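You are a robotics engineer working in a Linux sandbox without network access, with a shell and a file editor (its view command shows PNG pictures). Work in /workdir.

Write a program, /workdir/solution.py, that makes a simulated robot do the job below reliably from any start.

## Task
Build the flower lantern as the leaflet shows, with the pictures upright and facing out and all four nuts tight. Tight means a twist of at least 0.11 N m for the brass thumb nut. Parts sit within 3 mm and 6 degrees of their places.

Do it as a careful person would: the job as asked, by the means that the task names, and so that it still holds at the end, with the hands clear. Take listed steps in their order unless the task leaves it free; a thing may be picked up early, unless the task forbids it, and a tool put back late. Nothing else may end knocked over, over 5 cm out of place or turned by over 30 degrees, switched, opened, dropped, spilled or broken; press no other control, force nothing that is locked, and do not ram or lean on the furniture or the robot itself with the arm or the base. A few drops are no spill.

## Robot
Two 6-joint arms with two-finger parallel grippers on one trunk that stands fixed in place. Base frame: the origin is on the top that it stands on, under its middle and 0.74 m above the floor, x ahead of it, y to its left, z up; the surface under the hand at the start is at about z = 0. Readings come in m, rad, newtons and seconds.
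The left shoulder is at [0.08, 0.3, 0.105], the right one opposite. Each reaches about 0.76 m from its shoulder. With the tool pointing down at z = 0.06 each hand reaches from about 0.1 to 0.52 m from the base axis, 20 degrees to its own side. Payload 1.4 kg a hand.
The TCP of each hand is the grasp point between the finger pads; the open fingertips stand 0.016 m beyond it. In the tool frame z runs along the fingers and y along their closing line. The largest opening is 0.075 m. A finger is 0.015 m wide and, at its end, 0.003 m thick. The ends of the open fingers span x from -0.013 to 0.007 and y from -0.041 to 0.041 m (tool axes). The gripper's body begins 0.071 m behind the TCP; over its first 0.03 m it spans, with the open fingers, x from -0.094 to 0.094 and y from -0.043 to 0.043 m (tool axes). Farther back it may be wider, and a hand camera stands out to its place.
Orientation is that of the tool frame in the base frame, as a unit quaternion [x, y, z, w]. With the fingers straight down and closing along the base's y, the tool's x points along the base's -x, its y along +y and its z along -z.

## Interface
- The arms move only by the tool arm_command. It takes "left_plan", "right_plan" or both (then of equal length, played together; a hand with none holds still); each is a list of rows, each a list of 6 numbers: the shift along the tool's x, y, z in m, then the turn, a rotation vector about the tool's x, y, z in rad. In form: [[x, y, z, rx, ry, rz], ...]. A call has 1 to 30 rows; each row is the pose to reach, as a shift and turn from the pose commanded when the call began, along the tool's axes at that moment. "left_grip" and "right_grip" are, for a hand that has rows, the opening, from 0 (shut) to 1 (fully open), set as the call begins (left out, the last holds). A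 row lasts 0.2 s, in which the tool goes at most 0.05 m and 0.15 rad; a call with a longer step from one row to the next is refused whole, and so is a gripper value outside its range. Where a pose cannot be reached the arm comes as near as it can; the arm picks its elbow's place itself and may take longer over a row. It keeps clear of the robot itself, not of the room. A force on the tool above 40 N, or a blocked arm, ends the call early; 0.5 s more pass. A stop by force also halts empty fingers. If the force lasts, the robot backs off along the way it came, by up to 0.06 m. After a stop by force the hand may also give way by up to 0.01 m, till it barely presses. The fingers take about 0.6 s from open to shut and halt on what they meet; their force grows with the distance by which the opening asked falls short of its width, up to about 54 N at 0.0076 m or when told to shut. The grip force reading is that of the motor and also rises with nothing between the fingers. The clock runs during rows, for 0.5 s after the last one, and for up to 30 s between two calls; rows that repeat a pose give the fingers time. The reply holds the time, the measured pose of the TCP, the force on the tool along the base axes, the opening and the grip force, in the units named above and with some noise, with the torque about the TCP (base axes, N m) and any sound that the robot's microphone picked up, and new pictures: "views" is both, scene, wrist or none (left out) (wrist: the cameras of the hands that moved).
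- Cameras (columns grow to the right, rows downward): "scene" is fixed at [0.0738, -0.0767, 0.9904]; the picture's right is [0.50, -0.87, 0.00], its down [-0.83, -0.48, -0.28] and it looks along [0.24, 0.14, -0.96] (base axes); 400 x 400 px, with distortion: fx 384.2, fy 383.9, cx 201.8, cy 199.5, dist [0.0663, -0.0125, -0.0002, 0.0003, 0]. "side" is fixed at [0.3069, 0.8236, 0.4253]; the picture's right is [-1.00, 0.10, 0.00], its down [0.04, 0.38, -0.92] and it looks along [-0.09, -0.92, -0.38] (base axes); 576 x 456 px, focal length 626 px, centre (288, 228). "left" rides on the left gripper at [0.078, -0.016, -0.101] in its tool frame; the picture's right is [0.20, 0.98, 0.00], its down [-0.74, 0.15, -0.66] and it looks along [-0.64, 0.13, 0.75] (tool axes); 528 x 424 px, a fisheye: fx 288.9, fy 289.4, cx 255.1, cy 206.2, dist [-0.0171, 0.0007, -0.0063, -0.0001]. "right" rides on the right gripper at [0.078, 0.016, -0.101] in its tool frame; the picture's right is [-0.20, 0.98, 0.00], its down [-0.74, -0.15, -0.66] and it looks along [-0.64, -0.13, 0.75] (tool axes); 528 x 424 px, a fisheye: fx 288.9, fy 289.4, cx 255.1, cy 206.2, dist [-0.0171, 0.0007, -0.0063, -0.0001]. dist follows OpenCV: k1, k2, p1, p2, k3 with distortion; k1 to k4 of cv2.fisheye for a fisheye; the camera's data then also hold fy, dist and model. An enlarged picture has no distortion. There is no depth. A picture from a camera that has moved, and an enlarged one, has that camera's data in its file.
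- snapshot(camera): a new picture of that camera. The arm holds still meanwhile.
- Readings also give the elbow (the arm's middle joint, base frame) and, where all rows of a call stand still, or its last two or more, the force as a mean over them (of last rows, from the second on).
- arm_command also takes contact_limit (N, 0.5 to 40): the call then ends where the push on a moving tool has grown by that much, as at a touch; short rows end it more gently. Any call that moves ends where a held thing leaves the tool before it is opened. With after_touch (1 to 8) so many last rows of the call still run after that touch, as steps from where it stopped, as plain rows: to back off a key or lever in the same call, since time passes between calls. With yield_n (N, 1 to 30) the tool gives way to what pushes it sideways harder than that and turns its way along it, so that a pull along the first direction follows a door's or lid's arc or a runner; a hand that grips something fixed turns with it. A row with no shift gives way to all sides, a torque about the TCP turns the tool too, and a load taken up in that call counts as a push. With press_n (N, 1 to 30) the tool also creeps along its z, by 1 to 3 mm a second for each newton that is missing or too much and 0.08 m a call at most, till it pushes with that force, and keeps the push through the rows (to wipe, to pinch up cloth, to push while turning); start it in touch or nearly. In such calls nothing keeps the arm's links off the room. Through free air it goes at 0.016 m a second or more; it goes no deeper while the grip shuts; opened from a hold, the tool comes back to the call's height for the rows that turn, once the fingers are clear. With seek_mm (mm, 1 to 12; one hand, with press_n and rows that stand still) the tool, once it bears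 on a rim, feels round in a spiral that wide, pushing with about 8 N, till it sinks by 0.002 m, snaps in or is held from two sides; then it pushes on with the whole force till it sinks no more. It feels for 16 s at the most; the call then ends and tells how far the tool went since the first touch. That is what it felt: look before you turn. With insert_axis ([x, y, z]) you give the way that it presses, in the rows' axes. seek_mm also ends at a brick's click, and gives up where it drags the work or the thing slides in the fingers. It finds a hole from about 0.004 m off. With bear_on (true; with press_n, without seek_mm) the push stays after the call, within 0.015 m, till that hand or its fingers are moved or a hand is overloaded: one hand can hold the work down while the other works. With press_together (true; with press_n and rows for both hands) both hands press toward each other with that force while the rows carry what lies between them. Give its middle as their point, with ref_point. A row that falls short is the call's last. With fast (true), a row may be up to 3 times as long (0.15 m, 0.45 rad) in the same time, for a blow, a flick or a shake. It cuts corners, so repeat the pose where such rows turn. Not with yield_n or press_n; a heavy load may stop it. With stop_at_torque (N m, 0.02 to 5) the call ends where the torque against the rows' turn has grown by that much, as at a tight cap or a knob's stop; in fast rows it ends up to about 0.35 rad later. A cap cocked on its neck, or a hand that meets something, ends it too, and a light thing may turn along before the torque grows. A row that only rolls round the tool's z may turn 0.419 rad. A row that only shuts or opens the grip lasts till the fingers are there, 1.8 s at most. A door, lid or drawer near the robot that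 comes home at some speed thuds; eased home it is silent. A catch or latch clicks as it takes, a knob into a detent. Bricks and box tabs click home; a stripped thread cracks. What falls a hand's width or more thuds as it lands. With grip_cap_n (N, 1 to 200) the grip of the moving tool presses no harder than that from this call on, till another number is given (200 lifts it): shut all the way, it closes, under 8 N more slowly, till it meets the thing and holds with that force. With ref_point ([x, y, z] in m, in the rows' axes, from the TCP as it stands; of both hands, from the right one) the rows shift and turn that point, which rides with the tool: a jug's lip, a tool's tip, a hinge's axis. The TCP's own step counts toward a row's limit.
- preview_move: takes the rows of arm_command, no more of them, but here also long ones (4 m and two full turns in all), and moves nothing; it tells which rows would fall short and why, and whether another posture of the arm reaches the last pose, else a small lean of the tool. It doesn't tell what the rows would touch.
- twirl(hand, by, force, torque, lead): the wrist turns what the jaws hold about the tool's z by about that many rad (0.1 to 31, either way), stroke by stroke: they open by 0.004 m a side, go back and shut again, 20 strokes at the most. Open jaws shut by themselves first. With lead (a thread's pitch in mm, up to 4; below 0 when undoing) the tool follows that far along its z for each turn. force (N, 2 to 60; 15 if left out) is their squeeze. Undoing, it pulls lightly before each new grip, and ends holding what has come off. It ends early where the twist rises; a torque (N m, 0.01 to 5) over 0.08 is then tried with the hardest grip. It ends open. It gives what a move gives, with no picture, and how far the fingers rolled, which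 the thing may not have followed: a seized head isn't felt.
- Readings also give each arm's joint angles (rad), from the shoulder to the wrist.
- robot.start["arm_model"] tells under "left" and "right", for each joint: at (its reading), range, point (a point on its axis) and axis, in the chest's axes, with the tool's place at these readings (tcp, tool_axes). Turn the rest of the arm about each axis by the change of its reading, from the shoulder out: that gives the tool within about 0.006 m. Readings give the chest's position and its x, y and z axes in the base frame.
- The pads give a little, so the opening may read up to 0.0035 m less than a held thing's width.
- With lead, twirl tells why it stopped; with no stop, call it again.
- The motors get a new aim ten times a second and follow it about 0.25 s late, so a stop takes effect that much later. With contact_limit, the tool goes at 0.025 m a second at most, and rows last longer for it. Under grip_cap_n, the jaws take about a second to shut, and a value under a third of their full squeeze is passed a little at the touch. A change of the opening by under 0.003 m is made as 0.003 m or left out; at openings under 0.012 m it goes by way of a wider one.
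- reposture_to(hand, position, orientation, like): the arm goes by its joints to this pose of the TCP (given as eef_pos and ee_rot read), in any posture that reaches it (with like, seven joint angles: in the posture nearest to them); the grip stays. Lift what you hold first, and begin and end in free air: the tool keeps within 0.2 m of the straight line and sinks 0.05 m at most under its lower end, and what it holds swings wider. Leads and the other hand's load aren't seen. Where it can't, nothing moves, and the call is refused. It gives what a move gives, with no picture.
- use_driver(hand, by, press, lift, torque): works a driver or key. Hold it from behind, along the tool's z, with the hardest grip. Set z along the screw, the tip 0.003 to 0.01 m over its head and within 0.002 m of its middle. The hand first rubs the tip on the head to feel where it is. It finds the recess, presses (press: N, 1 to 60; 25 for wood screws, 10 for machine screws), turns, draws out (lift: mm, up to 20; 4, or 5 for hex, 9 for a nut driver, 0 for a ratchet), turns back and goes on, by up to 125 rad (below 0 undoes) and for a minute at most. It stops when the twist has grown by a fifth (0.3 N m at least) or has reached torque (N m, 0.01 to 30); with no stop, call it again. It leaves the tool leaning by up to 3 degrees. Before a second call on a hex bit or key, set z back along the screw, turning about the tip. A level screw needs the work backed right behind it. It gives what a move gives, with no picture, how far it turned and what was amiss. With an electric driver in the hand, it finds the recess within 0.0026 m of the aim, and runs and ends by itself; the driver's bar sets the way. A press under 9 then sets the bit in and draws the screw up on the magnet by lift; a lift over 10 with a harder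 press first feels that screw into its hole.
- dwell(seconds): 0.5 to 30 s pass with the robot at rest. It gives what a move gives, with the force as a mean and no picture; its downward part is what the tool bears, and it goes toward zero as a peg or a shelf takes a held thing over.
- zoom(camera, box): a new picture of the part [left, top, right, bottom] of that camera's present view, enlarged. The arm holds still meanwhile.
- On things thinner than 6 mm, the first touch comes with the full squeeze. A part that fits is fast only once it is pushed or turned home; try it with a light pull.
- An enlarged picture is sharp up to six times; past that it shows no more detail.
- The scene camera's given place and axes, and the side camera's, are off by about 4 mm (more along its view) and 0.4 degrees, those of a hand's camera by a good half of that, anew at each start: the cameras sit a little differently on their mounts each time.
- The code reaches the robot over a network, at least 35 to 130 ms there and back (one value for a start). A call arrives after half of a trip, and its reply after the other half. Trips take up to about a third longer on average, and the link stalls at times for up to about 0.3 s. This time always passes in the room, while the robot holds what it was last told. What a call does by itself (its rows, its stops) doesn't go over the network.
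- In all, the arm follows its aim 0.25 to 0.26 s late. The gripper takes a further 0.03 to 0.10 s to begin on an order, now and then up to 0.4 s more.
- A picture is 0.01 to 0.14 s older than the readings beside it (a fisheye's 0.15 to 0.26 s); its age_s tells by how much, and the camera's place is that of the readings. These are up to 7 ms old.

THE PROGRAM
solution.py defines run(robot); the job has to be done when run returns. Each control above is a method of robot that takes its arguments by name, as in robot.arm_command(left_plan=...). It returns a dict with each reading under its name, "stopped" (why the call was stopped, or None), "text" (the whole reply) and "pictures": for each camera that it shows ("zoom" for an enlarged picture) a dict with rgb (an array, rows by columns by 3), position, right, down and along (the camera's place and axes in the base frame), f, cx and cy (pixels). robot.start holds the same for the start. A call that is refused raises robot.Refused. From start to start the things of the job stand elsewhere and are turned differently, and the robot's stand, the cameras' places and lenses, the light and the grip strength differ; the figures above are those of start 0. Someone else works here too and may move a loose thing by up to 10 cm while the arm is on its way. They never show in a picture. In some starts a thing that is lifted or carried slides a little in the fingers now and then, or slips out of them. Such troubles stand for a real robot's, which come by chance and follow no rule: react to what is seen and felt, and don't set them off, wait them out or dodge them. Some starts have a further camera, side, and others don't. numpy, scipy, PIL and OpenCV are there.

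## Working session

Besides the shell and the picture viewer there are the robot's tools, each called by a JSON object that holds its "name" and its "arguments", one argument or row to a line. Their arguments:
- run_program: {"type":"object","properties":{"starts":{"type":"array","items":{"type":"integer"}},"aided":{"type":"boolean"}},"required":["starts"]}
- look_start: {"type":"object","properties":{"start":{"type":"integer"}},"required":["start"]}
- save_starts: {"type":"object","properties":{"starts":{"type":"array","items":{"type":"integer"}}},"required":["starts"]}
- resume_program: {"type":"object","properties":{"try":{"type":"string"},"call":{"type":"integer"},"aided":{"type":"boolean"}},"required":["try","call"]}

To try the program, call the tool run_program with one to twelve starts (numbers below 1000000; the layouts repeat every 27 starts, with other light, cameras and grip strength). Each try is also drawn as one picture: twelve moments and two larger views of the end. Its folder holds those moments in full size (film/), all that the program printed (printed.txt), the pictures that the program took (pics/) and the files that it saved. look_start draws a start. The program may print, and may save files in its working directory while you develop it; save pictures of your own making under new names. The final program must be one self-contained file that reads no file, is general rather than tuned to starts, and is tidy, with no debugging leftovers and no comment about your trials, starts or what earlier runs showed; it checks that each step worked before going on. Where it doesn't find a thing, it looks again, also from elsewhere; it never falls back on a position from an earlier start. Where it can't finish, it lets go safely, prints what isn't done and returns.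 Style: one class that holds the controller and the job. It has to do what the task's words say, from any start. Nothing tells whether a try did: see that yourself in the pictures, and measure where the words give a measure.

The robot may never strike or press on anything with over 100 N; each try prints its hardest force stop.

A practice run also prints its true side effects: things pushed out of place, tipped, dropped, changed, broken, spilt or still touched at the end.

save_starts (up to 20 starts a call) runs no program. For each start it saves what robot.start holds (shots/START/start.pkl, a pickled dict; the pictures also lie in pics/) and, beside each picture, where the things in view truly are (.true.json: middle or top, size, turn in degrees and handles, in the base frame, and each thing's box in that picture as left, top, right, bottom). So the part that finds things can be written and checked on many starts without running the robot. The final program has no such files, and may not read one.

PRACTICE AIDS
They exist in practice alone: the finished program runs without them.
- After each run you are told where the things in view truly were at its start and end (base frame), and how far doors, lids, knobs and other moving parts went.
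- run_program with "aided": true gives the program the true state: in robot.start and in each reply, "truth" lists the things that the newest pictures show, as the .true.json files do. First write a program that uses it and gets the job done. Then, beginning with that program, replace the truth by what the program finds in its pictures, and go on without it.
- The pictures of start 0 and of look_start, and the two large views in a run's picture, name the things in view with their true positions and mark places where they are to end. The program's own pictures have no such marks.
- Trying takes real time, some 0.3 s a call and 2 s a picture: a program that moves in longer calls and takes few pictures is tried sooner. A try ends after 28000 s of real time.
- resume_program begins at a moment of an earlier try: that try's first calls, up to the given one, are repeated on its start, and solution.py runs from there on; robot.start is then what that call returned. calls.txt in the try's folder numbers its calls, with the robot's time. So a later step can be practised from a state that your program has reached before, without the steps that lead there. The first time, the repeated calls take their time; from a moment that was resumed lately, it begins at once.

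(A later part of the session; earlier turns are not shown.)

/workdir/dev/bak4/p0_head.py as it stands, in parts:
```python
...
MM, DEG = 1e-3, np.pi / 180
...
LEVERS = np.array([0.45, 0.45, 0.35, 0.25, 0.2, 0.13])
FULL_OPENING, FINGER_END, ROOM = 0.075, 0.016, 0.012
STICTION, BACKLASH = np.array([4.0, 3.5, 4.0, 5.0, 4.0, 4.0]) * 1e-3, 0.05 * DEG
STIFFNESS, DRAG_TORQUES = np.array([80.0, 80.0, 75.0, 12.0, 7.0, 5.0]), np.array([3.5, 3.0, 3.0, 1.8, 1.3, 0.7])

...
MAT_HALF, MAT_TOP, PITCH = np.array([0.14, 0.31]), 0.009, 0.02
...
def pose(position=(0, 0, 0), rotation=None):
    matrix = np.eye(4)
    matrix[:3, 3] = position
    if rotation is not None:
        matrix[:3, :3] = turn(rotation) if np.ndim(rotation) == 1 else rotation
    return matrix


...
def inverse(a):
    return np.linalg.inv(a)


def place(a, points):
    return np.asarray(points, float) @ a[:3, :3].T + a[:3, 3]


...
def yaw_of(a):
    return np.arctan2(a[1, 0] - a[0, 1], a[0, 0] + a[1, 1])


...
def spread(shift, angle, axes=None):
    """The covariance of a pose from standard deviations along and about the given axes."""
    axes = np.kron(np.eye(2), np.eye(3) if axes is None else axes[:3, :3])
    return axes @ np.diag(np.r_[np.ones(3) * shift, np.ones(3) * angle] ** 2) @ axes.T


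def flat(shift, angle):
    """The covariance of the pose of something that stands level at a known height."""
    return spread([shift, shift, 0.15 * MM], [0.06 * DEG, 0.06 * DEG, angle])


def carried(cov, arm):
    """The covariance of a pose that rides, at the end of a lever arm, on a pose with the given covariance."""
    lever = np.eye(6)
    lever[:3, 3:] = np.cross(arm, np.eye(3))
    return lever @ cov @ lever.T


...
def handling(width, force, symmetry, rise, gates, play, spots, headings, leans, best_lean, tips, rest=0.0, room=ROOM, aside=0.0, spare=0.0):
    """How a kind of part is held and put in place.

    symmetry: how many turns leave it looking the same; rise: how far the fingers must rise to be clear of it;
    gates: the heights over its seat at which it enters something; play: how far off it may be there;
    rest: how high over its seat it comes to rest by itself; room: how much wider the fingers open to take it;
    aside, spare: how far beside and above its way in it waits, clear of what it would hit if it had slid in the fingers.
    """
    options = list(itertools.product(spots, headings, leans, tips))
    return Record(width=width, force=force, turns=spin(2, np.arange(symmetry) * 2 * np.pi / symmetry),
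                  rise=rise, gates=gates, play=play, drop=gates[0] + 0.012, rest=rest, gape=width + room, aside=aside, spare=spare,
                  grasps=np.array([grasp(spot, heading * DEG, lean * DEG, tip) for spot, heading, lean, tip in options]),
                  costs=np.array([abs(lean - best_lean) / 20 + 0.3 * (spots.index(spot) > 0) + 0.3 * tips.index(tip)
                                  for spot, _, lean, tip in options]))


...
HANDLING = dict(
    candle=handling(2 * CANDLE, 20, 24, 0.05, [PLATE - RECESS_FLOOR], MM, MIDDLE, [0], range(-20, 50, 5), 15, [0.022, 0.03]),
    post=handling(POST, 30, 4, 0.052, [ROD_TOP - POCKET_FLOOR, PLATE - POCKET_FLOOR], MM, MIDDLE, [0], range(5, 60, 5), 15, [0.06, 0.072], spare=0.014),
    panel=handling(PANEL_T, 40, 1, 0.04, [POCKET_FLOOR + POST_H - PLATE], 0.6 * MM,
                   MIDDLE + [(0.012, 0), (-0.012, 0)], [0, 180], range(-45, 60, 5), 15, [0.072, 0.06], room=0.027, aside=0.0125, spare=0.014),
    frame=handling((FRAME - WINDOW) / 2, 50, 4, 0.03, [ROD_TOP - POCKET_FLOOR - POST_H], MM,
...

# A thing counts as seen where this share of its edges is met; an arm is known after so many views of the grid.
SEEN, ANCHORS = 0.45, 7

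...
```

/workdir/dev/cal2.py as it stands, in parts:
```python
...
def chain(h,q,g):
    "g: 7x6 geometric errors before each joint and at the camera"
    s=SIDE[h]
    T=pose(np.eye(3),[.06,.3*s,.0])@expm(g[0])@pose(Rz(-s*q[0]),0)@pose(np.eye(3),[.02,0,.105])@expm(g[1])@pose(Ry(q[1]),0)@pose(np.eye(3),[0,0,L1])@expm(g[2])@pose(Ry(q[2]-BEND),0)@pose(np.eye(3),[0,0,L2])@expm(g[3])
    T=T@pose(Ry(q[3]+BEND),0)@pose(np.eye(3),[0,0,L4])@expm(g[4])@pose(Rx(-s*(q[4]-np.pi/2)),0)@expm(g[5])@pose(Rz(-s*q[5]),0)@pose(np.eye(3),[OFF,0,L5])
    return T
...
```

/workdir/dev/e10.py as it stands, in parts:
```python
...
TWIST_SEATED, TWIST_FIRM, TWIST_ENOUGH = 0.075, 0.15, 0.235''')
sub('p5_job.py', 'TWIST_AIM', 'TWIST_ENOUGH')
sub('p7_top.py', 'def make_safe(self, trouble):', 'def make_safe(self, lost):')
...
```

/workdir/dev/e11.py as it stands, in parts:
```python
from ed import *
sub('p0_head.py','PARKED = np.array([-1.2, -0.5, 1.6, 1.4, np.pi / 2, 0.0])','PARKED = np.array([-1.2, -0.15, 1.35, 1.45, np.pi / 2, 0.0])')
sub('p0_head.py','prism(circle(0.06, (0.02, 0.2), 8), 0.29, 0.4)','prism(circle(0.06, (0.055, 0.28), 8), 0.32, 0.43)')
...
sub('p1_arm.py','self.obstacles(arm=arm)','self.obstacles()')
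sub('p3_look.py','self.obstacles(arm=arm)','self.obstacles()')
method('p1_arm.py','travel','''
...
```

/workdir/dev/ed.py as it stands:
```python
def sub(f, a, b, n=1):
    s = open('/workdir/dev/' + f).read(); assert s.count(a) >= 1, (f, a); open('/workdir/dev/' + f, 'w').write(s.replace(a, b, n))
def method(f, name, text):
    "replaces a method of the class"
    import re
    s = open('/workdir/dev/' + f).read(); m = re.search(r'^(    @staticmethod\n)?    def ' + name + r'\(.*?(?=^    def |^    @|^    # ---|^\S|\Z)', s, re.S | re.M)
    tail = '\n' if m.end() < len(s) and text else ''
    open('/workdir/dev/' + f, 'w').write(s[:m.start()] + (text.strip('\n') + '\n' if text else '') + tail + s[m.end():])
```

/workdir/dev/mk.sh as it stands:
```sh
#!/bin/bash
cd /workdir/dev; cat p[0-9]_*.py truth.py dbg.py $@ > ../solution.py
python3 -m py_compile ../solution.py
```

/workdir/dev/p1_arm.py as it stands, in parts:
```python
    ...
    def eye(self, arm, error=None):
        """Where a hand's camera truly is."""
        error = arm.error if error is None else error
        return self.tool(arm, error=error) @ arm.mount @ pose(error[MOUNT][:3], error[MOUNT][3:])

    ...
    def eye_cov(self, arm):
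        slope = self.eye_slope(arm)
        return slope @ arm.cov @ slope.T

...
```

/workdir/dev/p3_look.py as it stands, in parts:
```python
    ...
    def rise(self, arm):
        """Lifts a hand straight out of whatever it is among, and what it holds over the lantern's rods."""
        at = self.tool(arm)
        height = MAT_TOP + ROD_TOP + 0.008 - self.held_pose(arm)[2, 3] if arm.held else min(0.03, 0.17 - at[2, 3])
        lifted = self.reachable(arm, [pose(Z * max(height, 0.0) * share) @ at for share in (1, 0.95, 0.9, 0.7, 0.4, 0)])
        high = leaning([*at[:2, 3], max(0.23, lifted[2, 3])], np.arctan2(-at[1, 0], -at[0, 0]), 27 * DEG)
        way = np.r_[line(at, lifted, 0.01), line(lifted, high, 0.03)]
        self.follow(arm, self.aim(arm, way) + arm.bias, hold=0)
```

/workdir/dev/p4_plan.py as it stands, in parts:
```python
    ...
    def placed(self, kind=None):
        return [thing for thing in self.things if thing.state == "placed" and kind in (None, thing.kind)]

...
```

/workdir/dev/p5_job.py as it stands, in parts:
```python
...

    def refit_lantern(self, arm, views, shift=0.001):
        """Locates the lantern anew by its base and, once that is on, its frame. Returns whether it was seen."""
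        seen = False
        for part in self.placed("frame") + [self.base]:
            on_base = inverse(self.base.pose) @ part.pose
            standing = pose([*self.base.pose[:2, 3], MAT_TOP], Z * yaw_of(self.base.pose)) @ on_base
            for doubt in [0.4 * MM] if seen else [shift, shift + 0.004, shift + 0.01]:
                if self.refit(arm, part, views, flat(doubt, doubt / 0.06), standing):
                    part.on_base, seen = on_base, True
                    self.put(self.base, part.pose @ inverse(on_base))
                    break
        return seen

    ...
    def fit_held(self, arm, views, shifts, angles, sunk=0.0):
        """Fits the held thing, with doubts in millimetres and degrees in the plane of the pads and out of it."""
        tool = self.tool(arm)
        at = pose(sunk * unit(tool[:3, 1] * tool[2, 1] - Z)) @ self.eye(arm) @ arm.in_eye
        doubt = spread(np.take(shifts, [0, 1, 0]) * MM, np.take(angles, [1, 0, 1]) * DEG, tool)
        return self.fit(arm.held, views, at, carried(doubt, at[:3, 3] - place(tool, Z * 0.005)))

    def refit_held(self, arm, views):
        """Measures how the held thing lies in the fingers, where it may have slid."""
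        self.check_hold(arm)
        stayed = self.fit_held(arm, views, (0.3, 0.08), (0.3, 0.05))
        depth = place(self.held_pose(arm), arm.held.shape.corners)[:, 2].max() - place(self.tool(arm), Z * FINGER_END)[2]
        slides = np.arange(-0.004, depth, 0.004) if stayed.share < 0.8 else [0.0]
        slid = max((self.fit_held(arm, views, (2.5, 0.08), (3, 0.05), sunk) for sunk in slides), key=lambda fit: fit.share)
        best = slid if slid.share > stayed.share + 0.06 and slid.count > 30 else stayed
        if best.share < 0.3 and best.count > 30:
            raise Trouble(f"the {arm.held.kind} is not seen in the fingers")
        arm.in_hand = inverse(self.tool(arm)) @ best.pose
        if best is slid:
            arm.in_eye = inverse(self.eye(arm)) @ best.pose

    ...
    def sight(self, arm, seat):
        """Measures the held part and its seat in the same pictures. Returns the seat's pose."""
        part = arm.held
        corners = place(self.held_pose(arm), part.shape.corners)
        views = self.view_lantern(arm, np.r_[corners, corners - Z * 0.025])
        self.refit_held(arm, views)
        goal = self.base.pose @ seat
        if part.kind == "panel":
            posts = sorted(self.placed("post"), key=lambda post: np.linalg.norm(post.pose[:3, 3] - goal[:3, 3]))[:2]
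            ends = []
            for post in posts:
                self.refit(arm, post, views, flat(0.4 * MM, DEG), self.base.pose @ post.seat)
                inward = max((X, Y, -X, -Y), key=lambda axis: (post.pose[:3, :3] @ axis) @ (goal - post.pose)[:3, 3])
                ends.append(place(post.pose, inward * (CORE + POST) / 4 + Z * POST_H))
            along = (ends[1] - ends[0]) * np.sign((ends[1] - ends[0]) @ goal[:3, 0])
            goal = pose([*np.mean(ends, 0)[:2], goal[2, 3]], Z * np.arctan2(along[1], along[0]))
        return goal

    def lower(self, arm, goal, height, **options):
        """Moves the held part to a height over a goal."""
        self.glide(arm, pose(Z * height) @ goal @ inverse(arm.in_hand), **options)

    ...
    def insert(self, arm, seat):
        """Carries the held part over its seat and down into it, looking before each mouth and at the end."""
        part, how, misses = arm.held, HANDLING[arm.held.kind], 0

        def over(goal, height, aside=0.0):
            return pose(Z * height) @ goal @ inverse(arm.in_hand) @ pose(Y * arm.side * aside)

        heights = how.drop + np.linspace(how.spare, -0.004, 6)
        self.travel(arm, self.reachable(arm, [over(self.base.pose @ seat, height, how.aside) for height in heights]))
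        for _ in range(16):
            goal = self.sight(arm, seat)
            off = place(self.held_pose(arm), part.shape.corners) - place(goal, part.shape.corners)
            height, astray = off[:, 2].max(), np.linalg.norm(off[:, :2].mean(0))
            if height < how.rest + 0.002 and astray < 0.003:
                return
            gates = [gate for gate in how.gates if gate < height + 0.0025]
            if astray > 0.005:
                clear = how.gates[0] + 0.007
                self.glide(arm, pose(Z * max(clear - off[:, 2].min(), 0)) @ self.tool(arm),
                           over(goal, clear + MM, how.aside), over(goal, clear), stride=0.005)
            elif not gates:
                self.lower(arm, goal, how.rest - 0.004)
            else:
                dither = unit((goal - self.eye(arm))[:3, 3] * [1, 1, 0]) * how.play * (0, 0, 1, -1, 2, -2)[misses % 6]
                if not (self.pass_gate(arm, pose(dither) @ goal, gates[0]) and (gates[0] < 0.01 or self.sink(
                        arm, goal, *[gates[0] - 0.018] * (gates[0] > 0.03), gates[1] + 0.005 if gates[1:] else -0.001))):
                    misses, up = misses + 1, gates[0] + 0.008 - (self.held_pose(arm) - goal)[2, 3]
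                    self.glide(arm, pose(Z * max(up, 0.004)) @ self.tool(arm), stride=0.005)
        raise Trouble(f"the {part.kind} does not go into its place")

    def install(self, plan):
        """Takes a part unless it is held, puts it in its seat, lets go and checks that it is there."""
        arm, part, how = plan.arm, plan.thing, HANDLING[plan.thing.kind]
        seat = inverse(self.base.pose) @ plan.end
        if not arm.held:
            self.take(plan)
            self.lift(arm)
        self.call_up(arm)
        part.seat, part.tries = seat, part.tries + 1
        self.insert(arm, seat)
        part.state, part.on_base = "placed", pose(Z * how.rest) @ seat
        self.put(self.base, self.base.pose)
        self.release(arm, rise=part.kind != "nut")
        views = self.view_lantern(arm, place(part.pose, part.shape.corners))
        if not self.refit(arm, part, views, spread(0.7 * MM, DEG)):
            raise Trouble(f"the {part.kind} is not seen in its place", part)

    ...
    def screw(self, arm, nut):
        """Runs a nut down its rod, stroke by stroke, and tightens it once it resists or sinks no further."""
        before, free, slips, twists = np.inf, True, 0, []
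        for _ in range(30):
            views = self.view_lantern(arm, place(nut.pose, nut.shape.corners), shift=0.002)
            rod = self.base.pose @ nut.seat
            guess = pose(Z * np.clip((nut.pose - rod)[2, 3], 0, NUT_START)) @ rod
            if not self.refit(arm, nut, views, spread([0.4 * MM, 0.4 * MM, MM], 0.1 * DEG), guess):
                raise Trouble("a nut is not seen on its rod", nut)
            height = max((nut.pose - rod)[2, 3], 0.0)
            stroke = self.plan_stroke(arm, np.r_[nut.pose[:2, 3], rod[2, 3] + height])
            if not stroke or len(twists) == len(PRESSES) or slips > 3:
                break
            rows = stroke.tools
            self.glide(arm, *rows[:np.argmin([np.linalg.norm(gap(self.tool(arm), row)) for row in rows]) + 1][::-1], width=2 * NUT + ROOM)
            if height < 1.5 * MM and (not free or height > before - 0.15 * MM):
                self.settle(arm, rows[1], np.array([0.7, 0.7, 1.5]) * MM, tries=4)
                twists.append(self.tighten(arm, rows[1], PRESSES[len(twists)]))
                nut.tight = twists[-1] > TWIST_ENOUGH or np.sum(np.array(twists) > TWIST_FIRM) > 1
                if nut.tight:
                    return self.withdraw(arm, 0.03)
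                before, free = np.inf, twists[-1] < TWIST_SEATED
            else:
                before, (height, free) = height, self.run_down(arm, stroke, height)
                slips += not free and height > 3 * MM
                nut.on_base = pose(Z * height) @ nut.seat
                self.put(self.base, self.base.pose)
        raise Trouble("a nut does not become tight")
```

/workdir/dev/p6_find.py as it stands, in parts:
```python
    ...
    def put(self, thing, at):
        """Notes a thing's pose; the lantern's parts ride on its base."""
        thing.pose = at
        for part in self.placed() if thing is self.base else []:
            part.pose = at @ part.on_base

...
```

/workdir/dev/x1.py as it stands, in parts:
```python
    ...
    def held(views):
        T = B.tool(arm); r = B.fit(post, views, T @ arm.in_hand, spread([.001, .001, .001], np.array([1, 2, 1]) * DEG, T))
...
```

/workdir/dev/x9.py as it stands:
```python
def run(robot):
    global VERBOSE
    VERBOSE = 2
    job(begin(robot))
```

View /workdir/m.png

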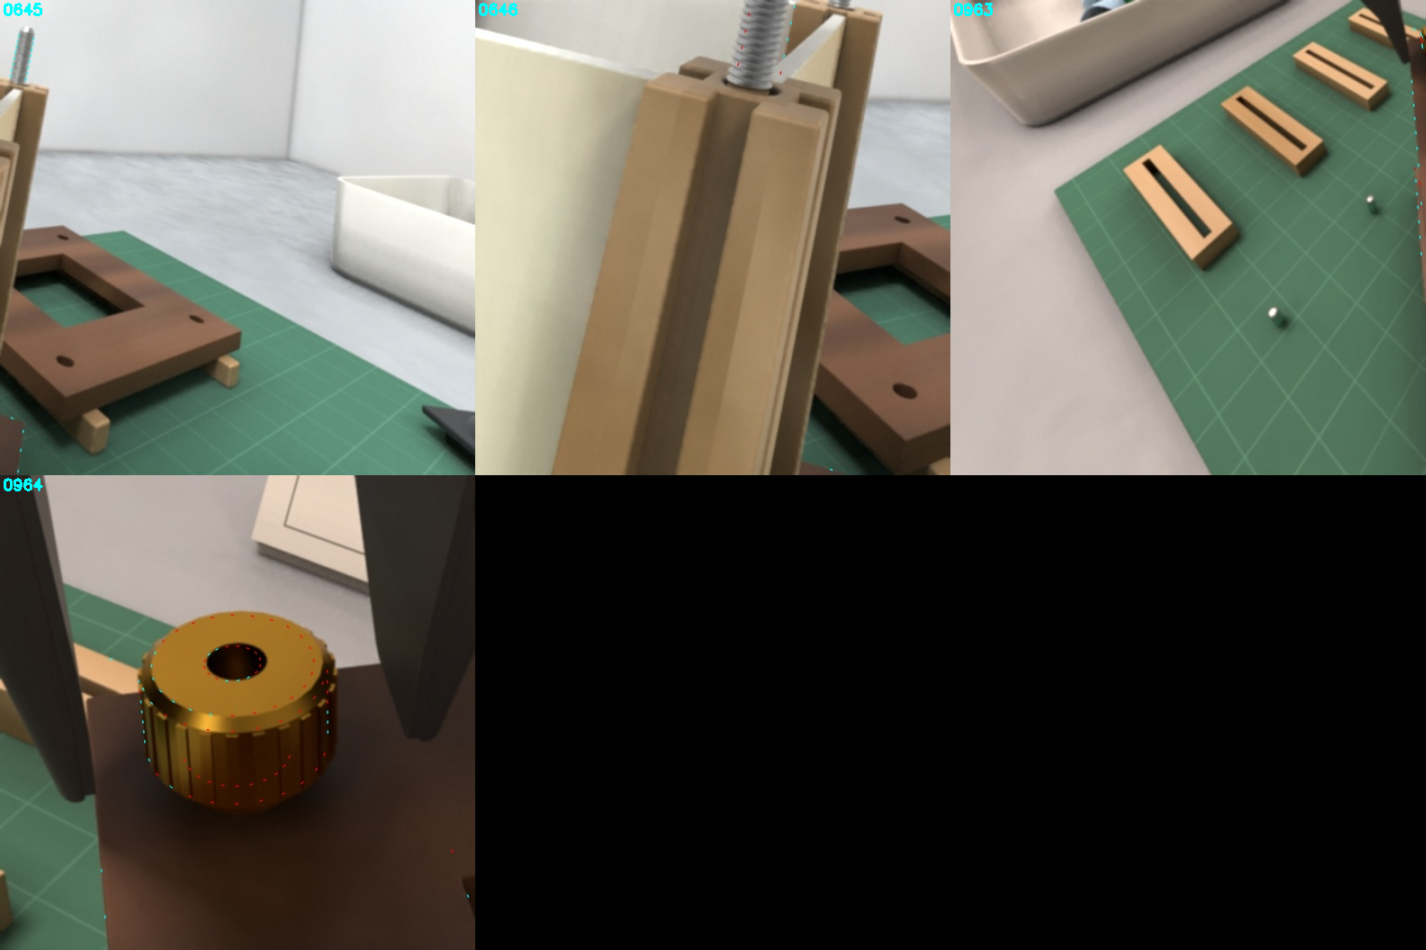

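```bash
cd /workdir/dev; cat > e13.py <<'E'
from ed import *
sub('p0_head.py','''np.array([abs(lean - best_lean) / 20 + 0.3 * (spots.index(spot) > 0) + 0.3 * tips.index(tip)
''','''np.array([abs(lean - best_lean) / 20 + (lean > STEEP) + 0.3 * (spots.index(spot) > 0) + 0.3 * tips.index(tip)
''')
sub('p0_head.py','''FULL_OPENING, FINGER_END, ROOM = 0.075, 0.016, 0.012
''','''FULL_OPENING, FINGER_END, ROOM = 0.075, 0.016, 0.012
STEEP = 35  # degrees of lean beyond which the hand's camera hardly sees what is under the fingers
''')
method('p5_job.py','refit','''
    def fit_near(self, arm, thing, views, at, doubt):
        """Fits a thing within some doubt of a pose, and the doubt of the camera's place."""
        return self.fit(thing, views, at, doubt + carried(self.eye_cov(arm), (at - self.eye(arm))[:3, 3]))

    def refit(self, arm, part, views, at, doubt):
        """Locates a part of the lantern anew, within some doubt of a pose. Returns whether it was seen there."""
        fit = self.fit_near(arm, part, views, at, doubt)
        if fit.share >= SEEN:
            part.pose, part.on_base = fit.pose, inverse(self.base.pose) @ fit.pose
        return fit.share >= SEEN

    @staticmethod
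    def likeliest(fits):
        """Of fits that allow for more and more, the first that is good; a later one has to be clearly better."""
        best = next(fits)
        while best.share < SURE and (fit := next(fits, None)):
            if fit.share > max(best.share + 0.15, SEEN) and fit.count > 30:
                best = fit
        return best
''')
method('p5_job.py','refit_lantern','''
    def refit_lantern(self, arm, views, shift):
        """Locates the lantern anew by its base and, once that is on, its frame. Returns whether it was seen."""
        seen = False
        for part in self.placed("frame") + [self.base]:
            on_base = inverse(self.base.pose) @ part.pose
            standing = pose([*self.base.pose[:2, 3], MAT_TOP], Z * yaw_of(self.base.pose)) @ on_base
            fit = self.likeliest(self.fit_near(arm, part, views, standing, flat(doubt, doubt / 0.06))
                                 for doubt in ([0.4 * MM] if seen else [shift, shift + 0.004, shift + 0.01]))
            if fit.share >= SEEN:
                self.put(self.base, fit.pose @ inverse(on_base))
            seen |= fit.share >= SEEN - 0.1
        return seen
''')
sub('p5_job.py','self.refit(arm, post, views, flat(0.4 * MM, DEG), self.base.pose @ post.seat)','self.refit(arm, post, views, self.base.pose @ post.seat, flat(0.4 * MM, DEG))')
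sub('p5_job.py','self.refit(arm, part, views, spread(0.7 * MM, DEG))','self.refit(arm, part, views, part.pose, spread(0.7 * MM, DEG))')
sub('p5_job.py','self.refit(arm, nut, views, spread([0.4 * MM, 0.4 * MM, MM], 0.1 * DEG), guess)','self.refit(arm, nut, views, guess, spread([0.4 * MM, 0.4 * MM, MM], 0.1 * DEG))')
sub('p5_job.py','''        best = slid if slid.share > stayed.share + 0.06 and slid.count > 30 else stayed
''','''        turned = (self.fit_held(arm, views, (3, 0.08), (angle, 0.05)) for angle in (6, 10))
        best = self.likeliest(itertools.chain([slid if slid.share > stayed.share + 0.06 and slid.count > 30 else stayed], turned))
''')
sub('p5_job.py','if best is slid:','if best is not stayed:')
sub('p0_head.py','''# A thing counts as seen where this share of its edges is met; an arm is known after so many views of the grid.
SEEN, ANCHORS = 0.45, 7''','''# A thing counts as seen, and as surely seen, where these shares of its edges are met.
SEEN, SURE = 0.45, 0.6

# An arm is known after so many views of the grid.
ANCHORS = 7''')
sub('p3_look.py','max(0.23, lifted[2, 3])','max(0.23, lifted[2, 3] + 0.03 * bool(arm.held))')
sub('p5_job.py','part, how, misses = arm.held, HANDLING[arm.held.kind], 0','part, how, misses, pushes = arm.held, HANDLING[arm.held.kind], 0, 0')
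sub('p5_job.py','''            if height < how.rest + 0.002 and astray < 0.003:
                return
''','''            hidden_and_down = part.kind == "panel" and pushes > 1 and height < 0.022  # it may have slid unseen
            if (height < how.rest + 0.002 or hidden_and_down) and astray < 0.003:
                return
''')
sub('p5_job.py','''                self.lower(arm, goal, how.rest - 0.004)
''','''                pushes += 1
                self.lower(arm, goal, how.rest - 0.004)
''')
E
python3 e13.py; grep -n "refit\b\|refit(" xh.py dbg.py; grep -n "refit_lantern" p*.py; python3 - <<'E'
s=open('/workdir/dev/xh.py').read()
print([l for l in s.splitlines() if 'refit' in l])
E
cat dbg.py | head -80
```

```text
xh.py:15:def _refit(B, r, arm, thing, *a):
xh.py:17:wrap_method('refit', _refit)
p5_job.py:24:    def refit_lantern(self, arm, views, shift):
p5_job.py:40:        if not self.refit_lantern(arm, views, shift):
['def _refit(B, r, arm, thing, *a):', "wrap_method('refit', _refit)", "wrap_method('refit_held', lambda B, r, arm, views: log('   HELD', mmdeg(gap(B.plan_now, arm.in_hand)), vs_truth(arm.held, B.held_pose(arm))))"]

# ---- development only: logging
import time as _time, pickle as _pickle, os as _os, traceback as _tb
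np.set_printoptions(precision=2, suppress=True, linewidth=200, sign=' ')
class Spy:
    def __init__(s, r): s.r = r; s.start = r.start; s.Refused = r.Refused; s.n = 0; s.last = r.start; s.t0 = _time.time(); s.time = 0; s.alltruth = []; s.truth = []
    def __getattr__(s, name):
        def f(**k):
            s.n += 1; t0 = _time.time(); rep = getattr(s.r, name)(**k); TIMES[name] = TIMES.get(name, 0) + _time.time() - t0
            s.truth = rep.get('truth', []) or getattr(s, 'truth', [])
            if name != 'zoom':
                s.last = rep if 'time_s' in rep else s.last; s.time = rep.get('time_s', s.time)
                if rep.get('stopped'): log('STOPPED', name, rep['stopped'])
                for l in rep['text'].split('\n'):
                    if not l.startswith(('left_', 'right_', 'chest', 'time_s', 'taken')) and 'joints allow' not in l and l.strip(): log('   TEXT', l[:260])
            return rep
        return f
SPY = None; TIMES = {}; LOG = open('log.txt', 'w')
def log(*a): print(f'[{SPY.n} {SPY.time:.0f}s {_time.time() - SPY.t0:.0f}r]', *a, file=LOG, flush=True)
def mmdeg(g): return f'{g[:3] * 1e3}mm {g[3:] / DEG}deg'
def draw(B, view, items):
    im = np.clip(view.rgb * 1.2, 0, 255).astype(np.uint8)[..., ::-1].copy()
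    for edges, at, bl in items:
        l = B.outline(view, edges, at, bl)
        if not l.shows.any(): continue
        o, c = B.match(view, l, 2.)
        for p, n, ok in zip(l.pixels[l.shows], l.normals[l.shows], (c > .4) & (abs(o) < 1.3)):
            t = n[::-1] * [1, -1] * 1.5
            cv2.line(im, tuple(((p - t) * 16).astype(int)), tuple(((p + t) * 16).astype(int)), (255, 255, 0) if ok else (0, 0, 255), 1, cv2.LINE_AA, 4)
    return im[::-1, ::-1].copy() if view.camera in HANDS else im
def wrap_method(name, after):
    if not hasattr(LanternBuilder, name): return
    old = getattr(LanternBuilder, name)
    def new(self, *a, **k):
        r = old(self, *a, **k); after(self, r, *a, **k); return r
    setattr(LanternBuilder, name, new)
VERBOSE = 1; SAVE = True
def _fit(B, r, thing, views, at, prior, edges=None, **k):
    if VERBOSE > 1 and (thing.state != 'lost' or r.share > .4): log('   fit', thing.kind, thing.state, mmdeg(gap(at, r.pose)), 'share', round(r.share, 2), r.count)
    if SAVE and thing.state != 'lost':
        for v in views:
            if hasattr(v, 'n'):
                v.items[id(thing)] = (thing.shape.edges if edges is None else edges, r.pose, B.blockers(thing) + v.hand); PENDING[v.n] = (B, v)
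PENDING = {}
def flush():
    _os.makedirs('dbg', exist_ok=True)
    for n, (B, v) in PENDING.items(): cv2.imwrite(f'dbg/{n:04d}.jpg', draw(B, v, v.items.values()))
    PENDING.clear()
def _zoom(B, v, *a, **k):
    flush()
    if v: v.n = SPY.n; v.items = {}
wrap_method('fit', _fit); wrap_method('zoom', _zoom)
def _grid(B, r, view, prior):
    if VERBOSE > 1: log('   grid', view.camera, *((mmdeg(gap(view.pose, r.pose)), round(r.share, 2), 'sd', np.sqrt(np.diag(inverse(r.information + np.eye(6))))[:3] * 1e3) if r else ('none',)))
wrap_method('fit_grid', _grid)
def _anch(old=LanternBuilder.anchor):
    def new(B, arm, view, fit, prior):
        n, eye = arm.anchors, view.pose; old(B, arm, view, fit, prior)
        if view.pose is not eye: log('anchor by edges', arm.name, arm.anchors > n, (B.eye(arm) - eye)[:3, 3] * 1e3)
    LanternBuilder.anchor = new
_anch()
def _cal(B, r, arm):
    sd = np.sqrt(np.diag(arm.cov)); log('calibrated', arm.name, 'foot', mmdeg(arm.error[FOOT_ERROR]), 'off', arm.error[OFFSET] / DEG, 'mount', mmdeg(arm.error[MOUNT]), 'sd', sd[MOUNT][:3] * 1e3, 'lash', arm.error[LASH] / DEG)
wrap_method('calibrate', _cal)
def _settle(B, r, arm, *a, **k):
    if VERBOSE > 2: log('   settled', 'bias', arm.bias * 1e3, 'F', arm.force)
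wrap_method('settle', _settle)
def begin(robot):
    global SPY
    SPY = Spy(robot); return LanternBuilder(SPY)
def by_truth(B):
    r = B.robot.snapshot(camera='scene'); t = B.robot.start['truth'] + r['truth']
    B.things = things_from_truth(B, list({(x['name'], round(x['centre'][0], 2), round(x['centre'][1], 2)): x for x in t}.values())); B.mat = mat_from(B.things); B.base = next(t for t in B.things if t.kind == 'base')
    log(len(B.things), 'things')
def save_state(B):
    flush(); _pickle.dump({k: v for k, v in vars(B).items() if k not in ('robot', 'failures')}, open(f'state{SPY.n}.pkl', 'wb')); log('STATE saved', {k: round(v) for k, v in TIMES.items()}, 'cpu', round(_time.process_time()))
def load_state(robot, path):
    global SPY
    SPY = Spy(robot); B = LanternBuilder.__new__(LanternBuilder); B.robot = SPY; B.failures = (Trouble, robot.Refused, ValueError); vars(B).update(_pickle.load(open(path, 'rb')))
    SPY.n = int(path.split('state')[-1][:-4])
```

```bash
cd /workdir/dev; cat > e14.py <<'E'
from ed import *
method('p5_job.py','refit_lantern','''
    def refit_lantern(self, arm, views, shift):
        """Locates the lantern anew by its base and, once that is on, its frame. Returns the share of edges that were met."""
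        share = 0.0
        for part in self.placed("frame") + [self.base]:
            on_base = inverse(self.base.pose) @ part.pose
            standing = pose([*self.base.pose[:2, 3], MAT_TOP], Z * yaw_of(self.base.pose)) @ on_base
            fit = self.likeliest(self.fit_near(arm, part, views, standing, flat(doubt, doubt / 0.06))
                                 for doubt in ([0.4 * MM] if share >= SEEN else [shift, shift + 0.004, shift + 0.01]))
            if fit.share >= SEEN:
                self.put(self.base, fit.pose @ inverse(on_base))
            share = max(share, fit.share)
        return share
''')
sub('p5_job.py','if not self.refit_lantern(arm, views, shift):','if self.refit_lantern(arm, views, shift) < GLIMPSED:')
sub('p0_head.py','''# A thing counts as seen, and as surely seen, where these shares of its edges are met.
SEEN, SURE = 0.45, 0.6''','''# The shares of a thing's edges that have to be met for it to be still there, to be located, and to be beyond doubt.
GLIMPSED, SEEN, SURE = 0.33, 0.45, 0.6''')
sub('p5_job.py','if best.share < 0.3 and best.count > 30:','if best.share < GLIMPSED and best.count > 30:')
E
python3 e14.py; (SEED=4 python3 mock.py 0 5 11 > m0.txt &  SEED=4 python3 mock.py 9 20 22 > m1.txt; wait); cat m0.txt m1.txt | cut -c1-220; ./mk.sh xh.py x9.py
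```

```text
 0 892s 451c 128l cpu17 can: r1.5 pos: r1.6 l2.1 l1.1 l1.3 pan: l1.6 l1.9 l1.9 l2.4 fra: l0.9 nut: Sl0.1 l2.2 l2.2 l2.2 l2.7 roo: l0.6 r 38 32 26 33
 5 892s 489c 124l cpu19 can: l1.6 pos: l1.6 l1.7 l1.6 l1.7 pan: l2.2 l2.3 l2.4 l2.8 fra: l1.6 nut: l2.4 l3.5 l2.5 l3.3 roo: l0.9 r 34 39 32 26
11 936s 530c 130l cpu15 can: r1.7 pos: r1.2 r1.2 r1.4 r1.4 pan: r1.3 r2.8 Sr4.3/13 r1.5 Sr2.5/13 r2.7 fra: r0.9 nut: r2.6 r2.6 r3.8 Sr0.2 r2.8 roo: r0.9 r 36 35 26 27
 9 960s 534c 132l cpu19 can: r1.5 pos: r1.1 r1.2 r1.2 r1.3 pan: r1.2 Sr9.3/13 r1.3 r2.4 Sr1.7/12 r1.2 fra: r0.9 nut: r2.3 r2.7 Sr0.2 r5.0 Sr0.2 r2.4 roo: r0.7 r 32 34 26 23
20 1041s 580c 148l cpu18 can: l1.6 pos: l1.6 l1.4 l1.6 l1.6 pan: l1.8 l2.6 Sl3.9/15 l1.7 l2.3 fra: l2.4 nut: l2.4 Tr3.1 Tl1.5 Sl0.3 l2.8 Sl0.3 l2.7 r2.8 roo: l0.9 r 36 37 27 28
22 975s 564c 136l cpu16 can: r1.6 pos: r1.1 r1.1 r1.3 r1.4 pan: r1.0 Sr9.9/16 r1.5 r2.2 Sr3.0/18 r3.1 fra: r1.0 nut: r2.4 Tr2.3 Sr0.2 r2.8 Sr0.2 r2.7 r2.7 roo: r1.1 r 37 36 27 28
```

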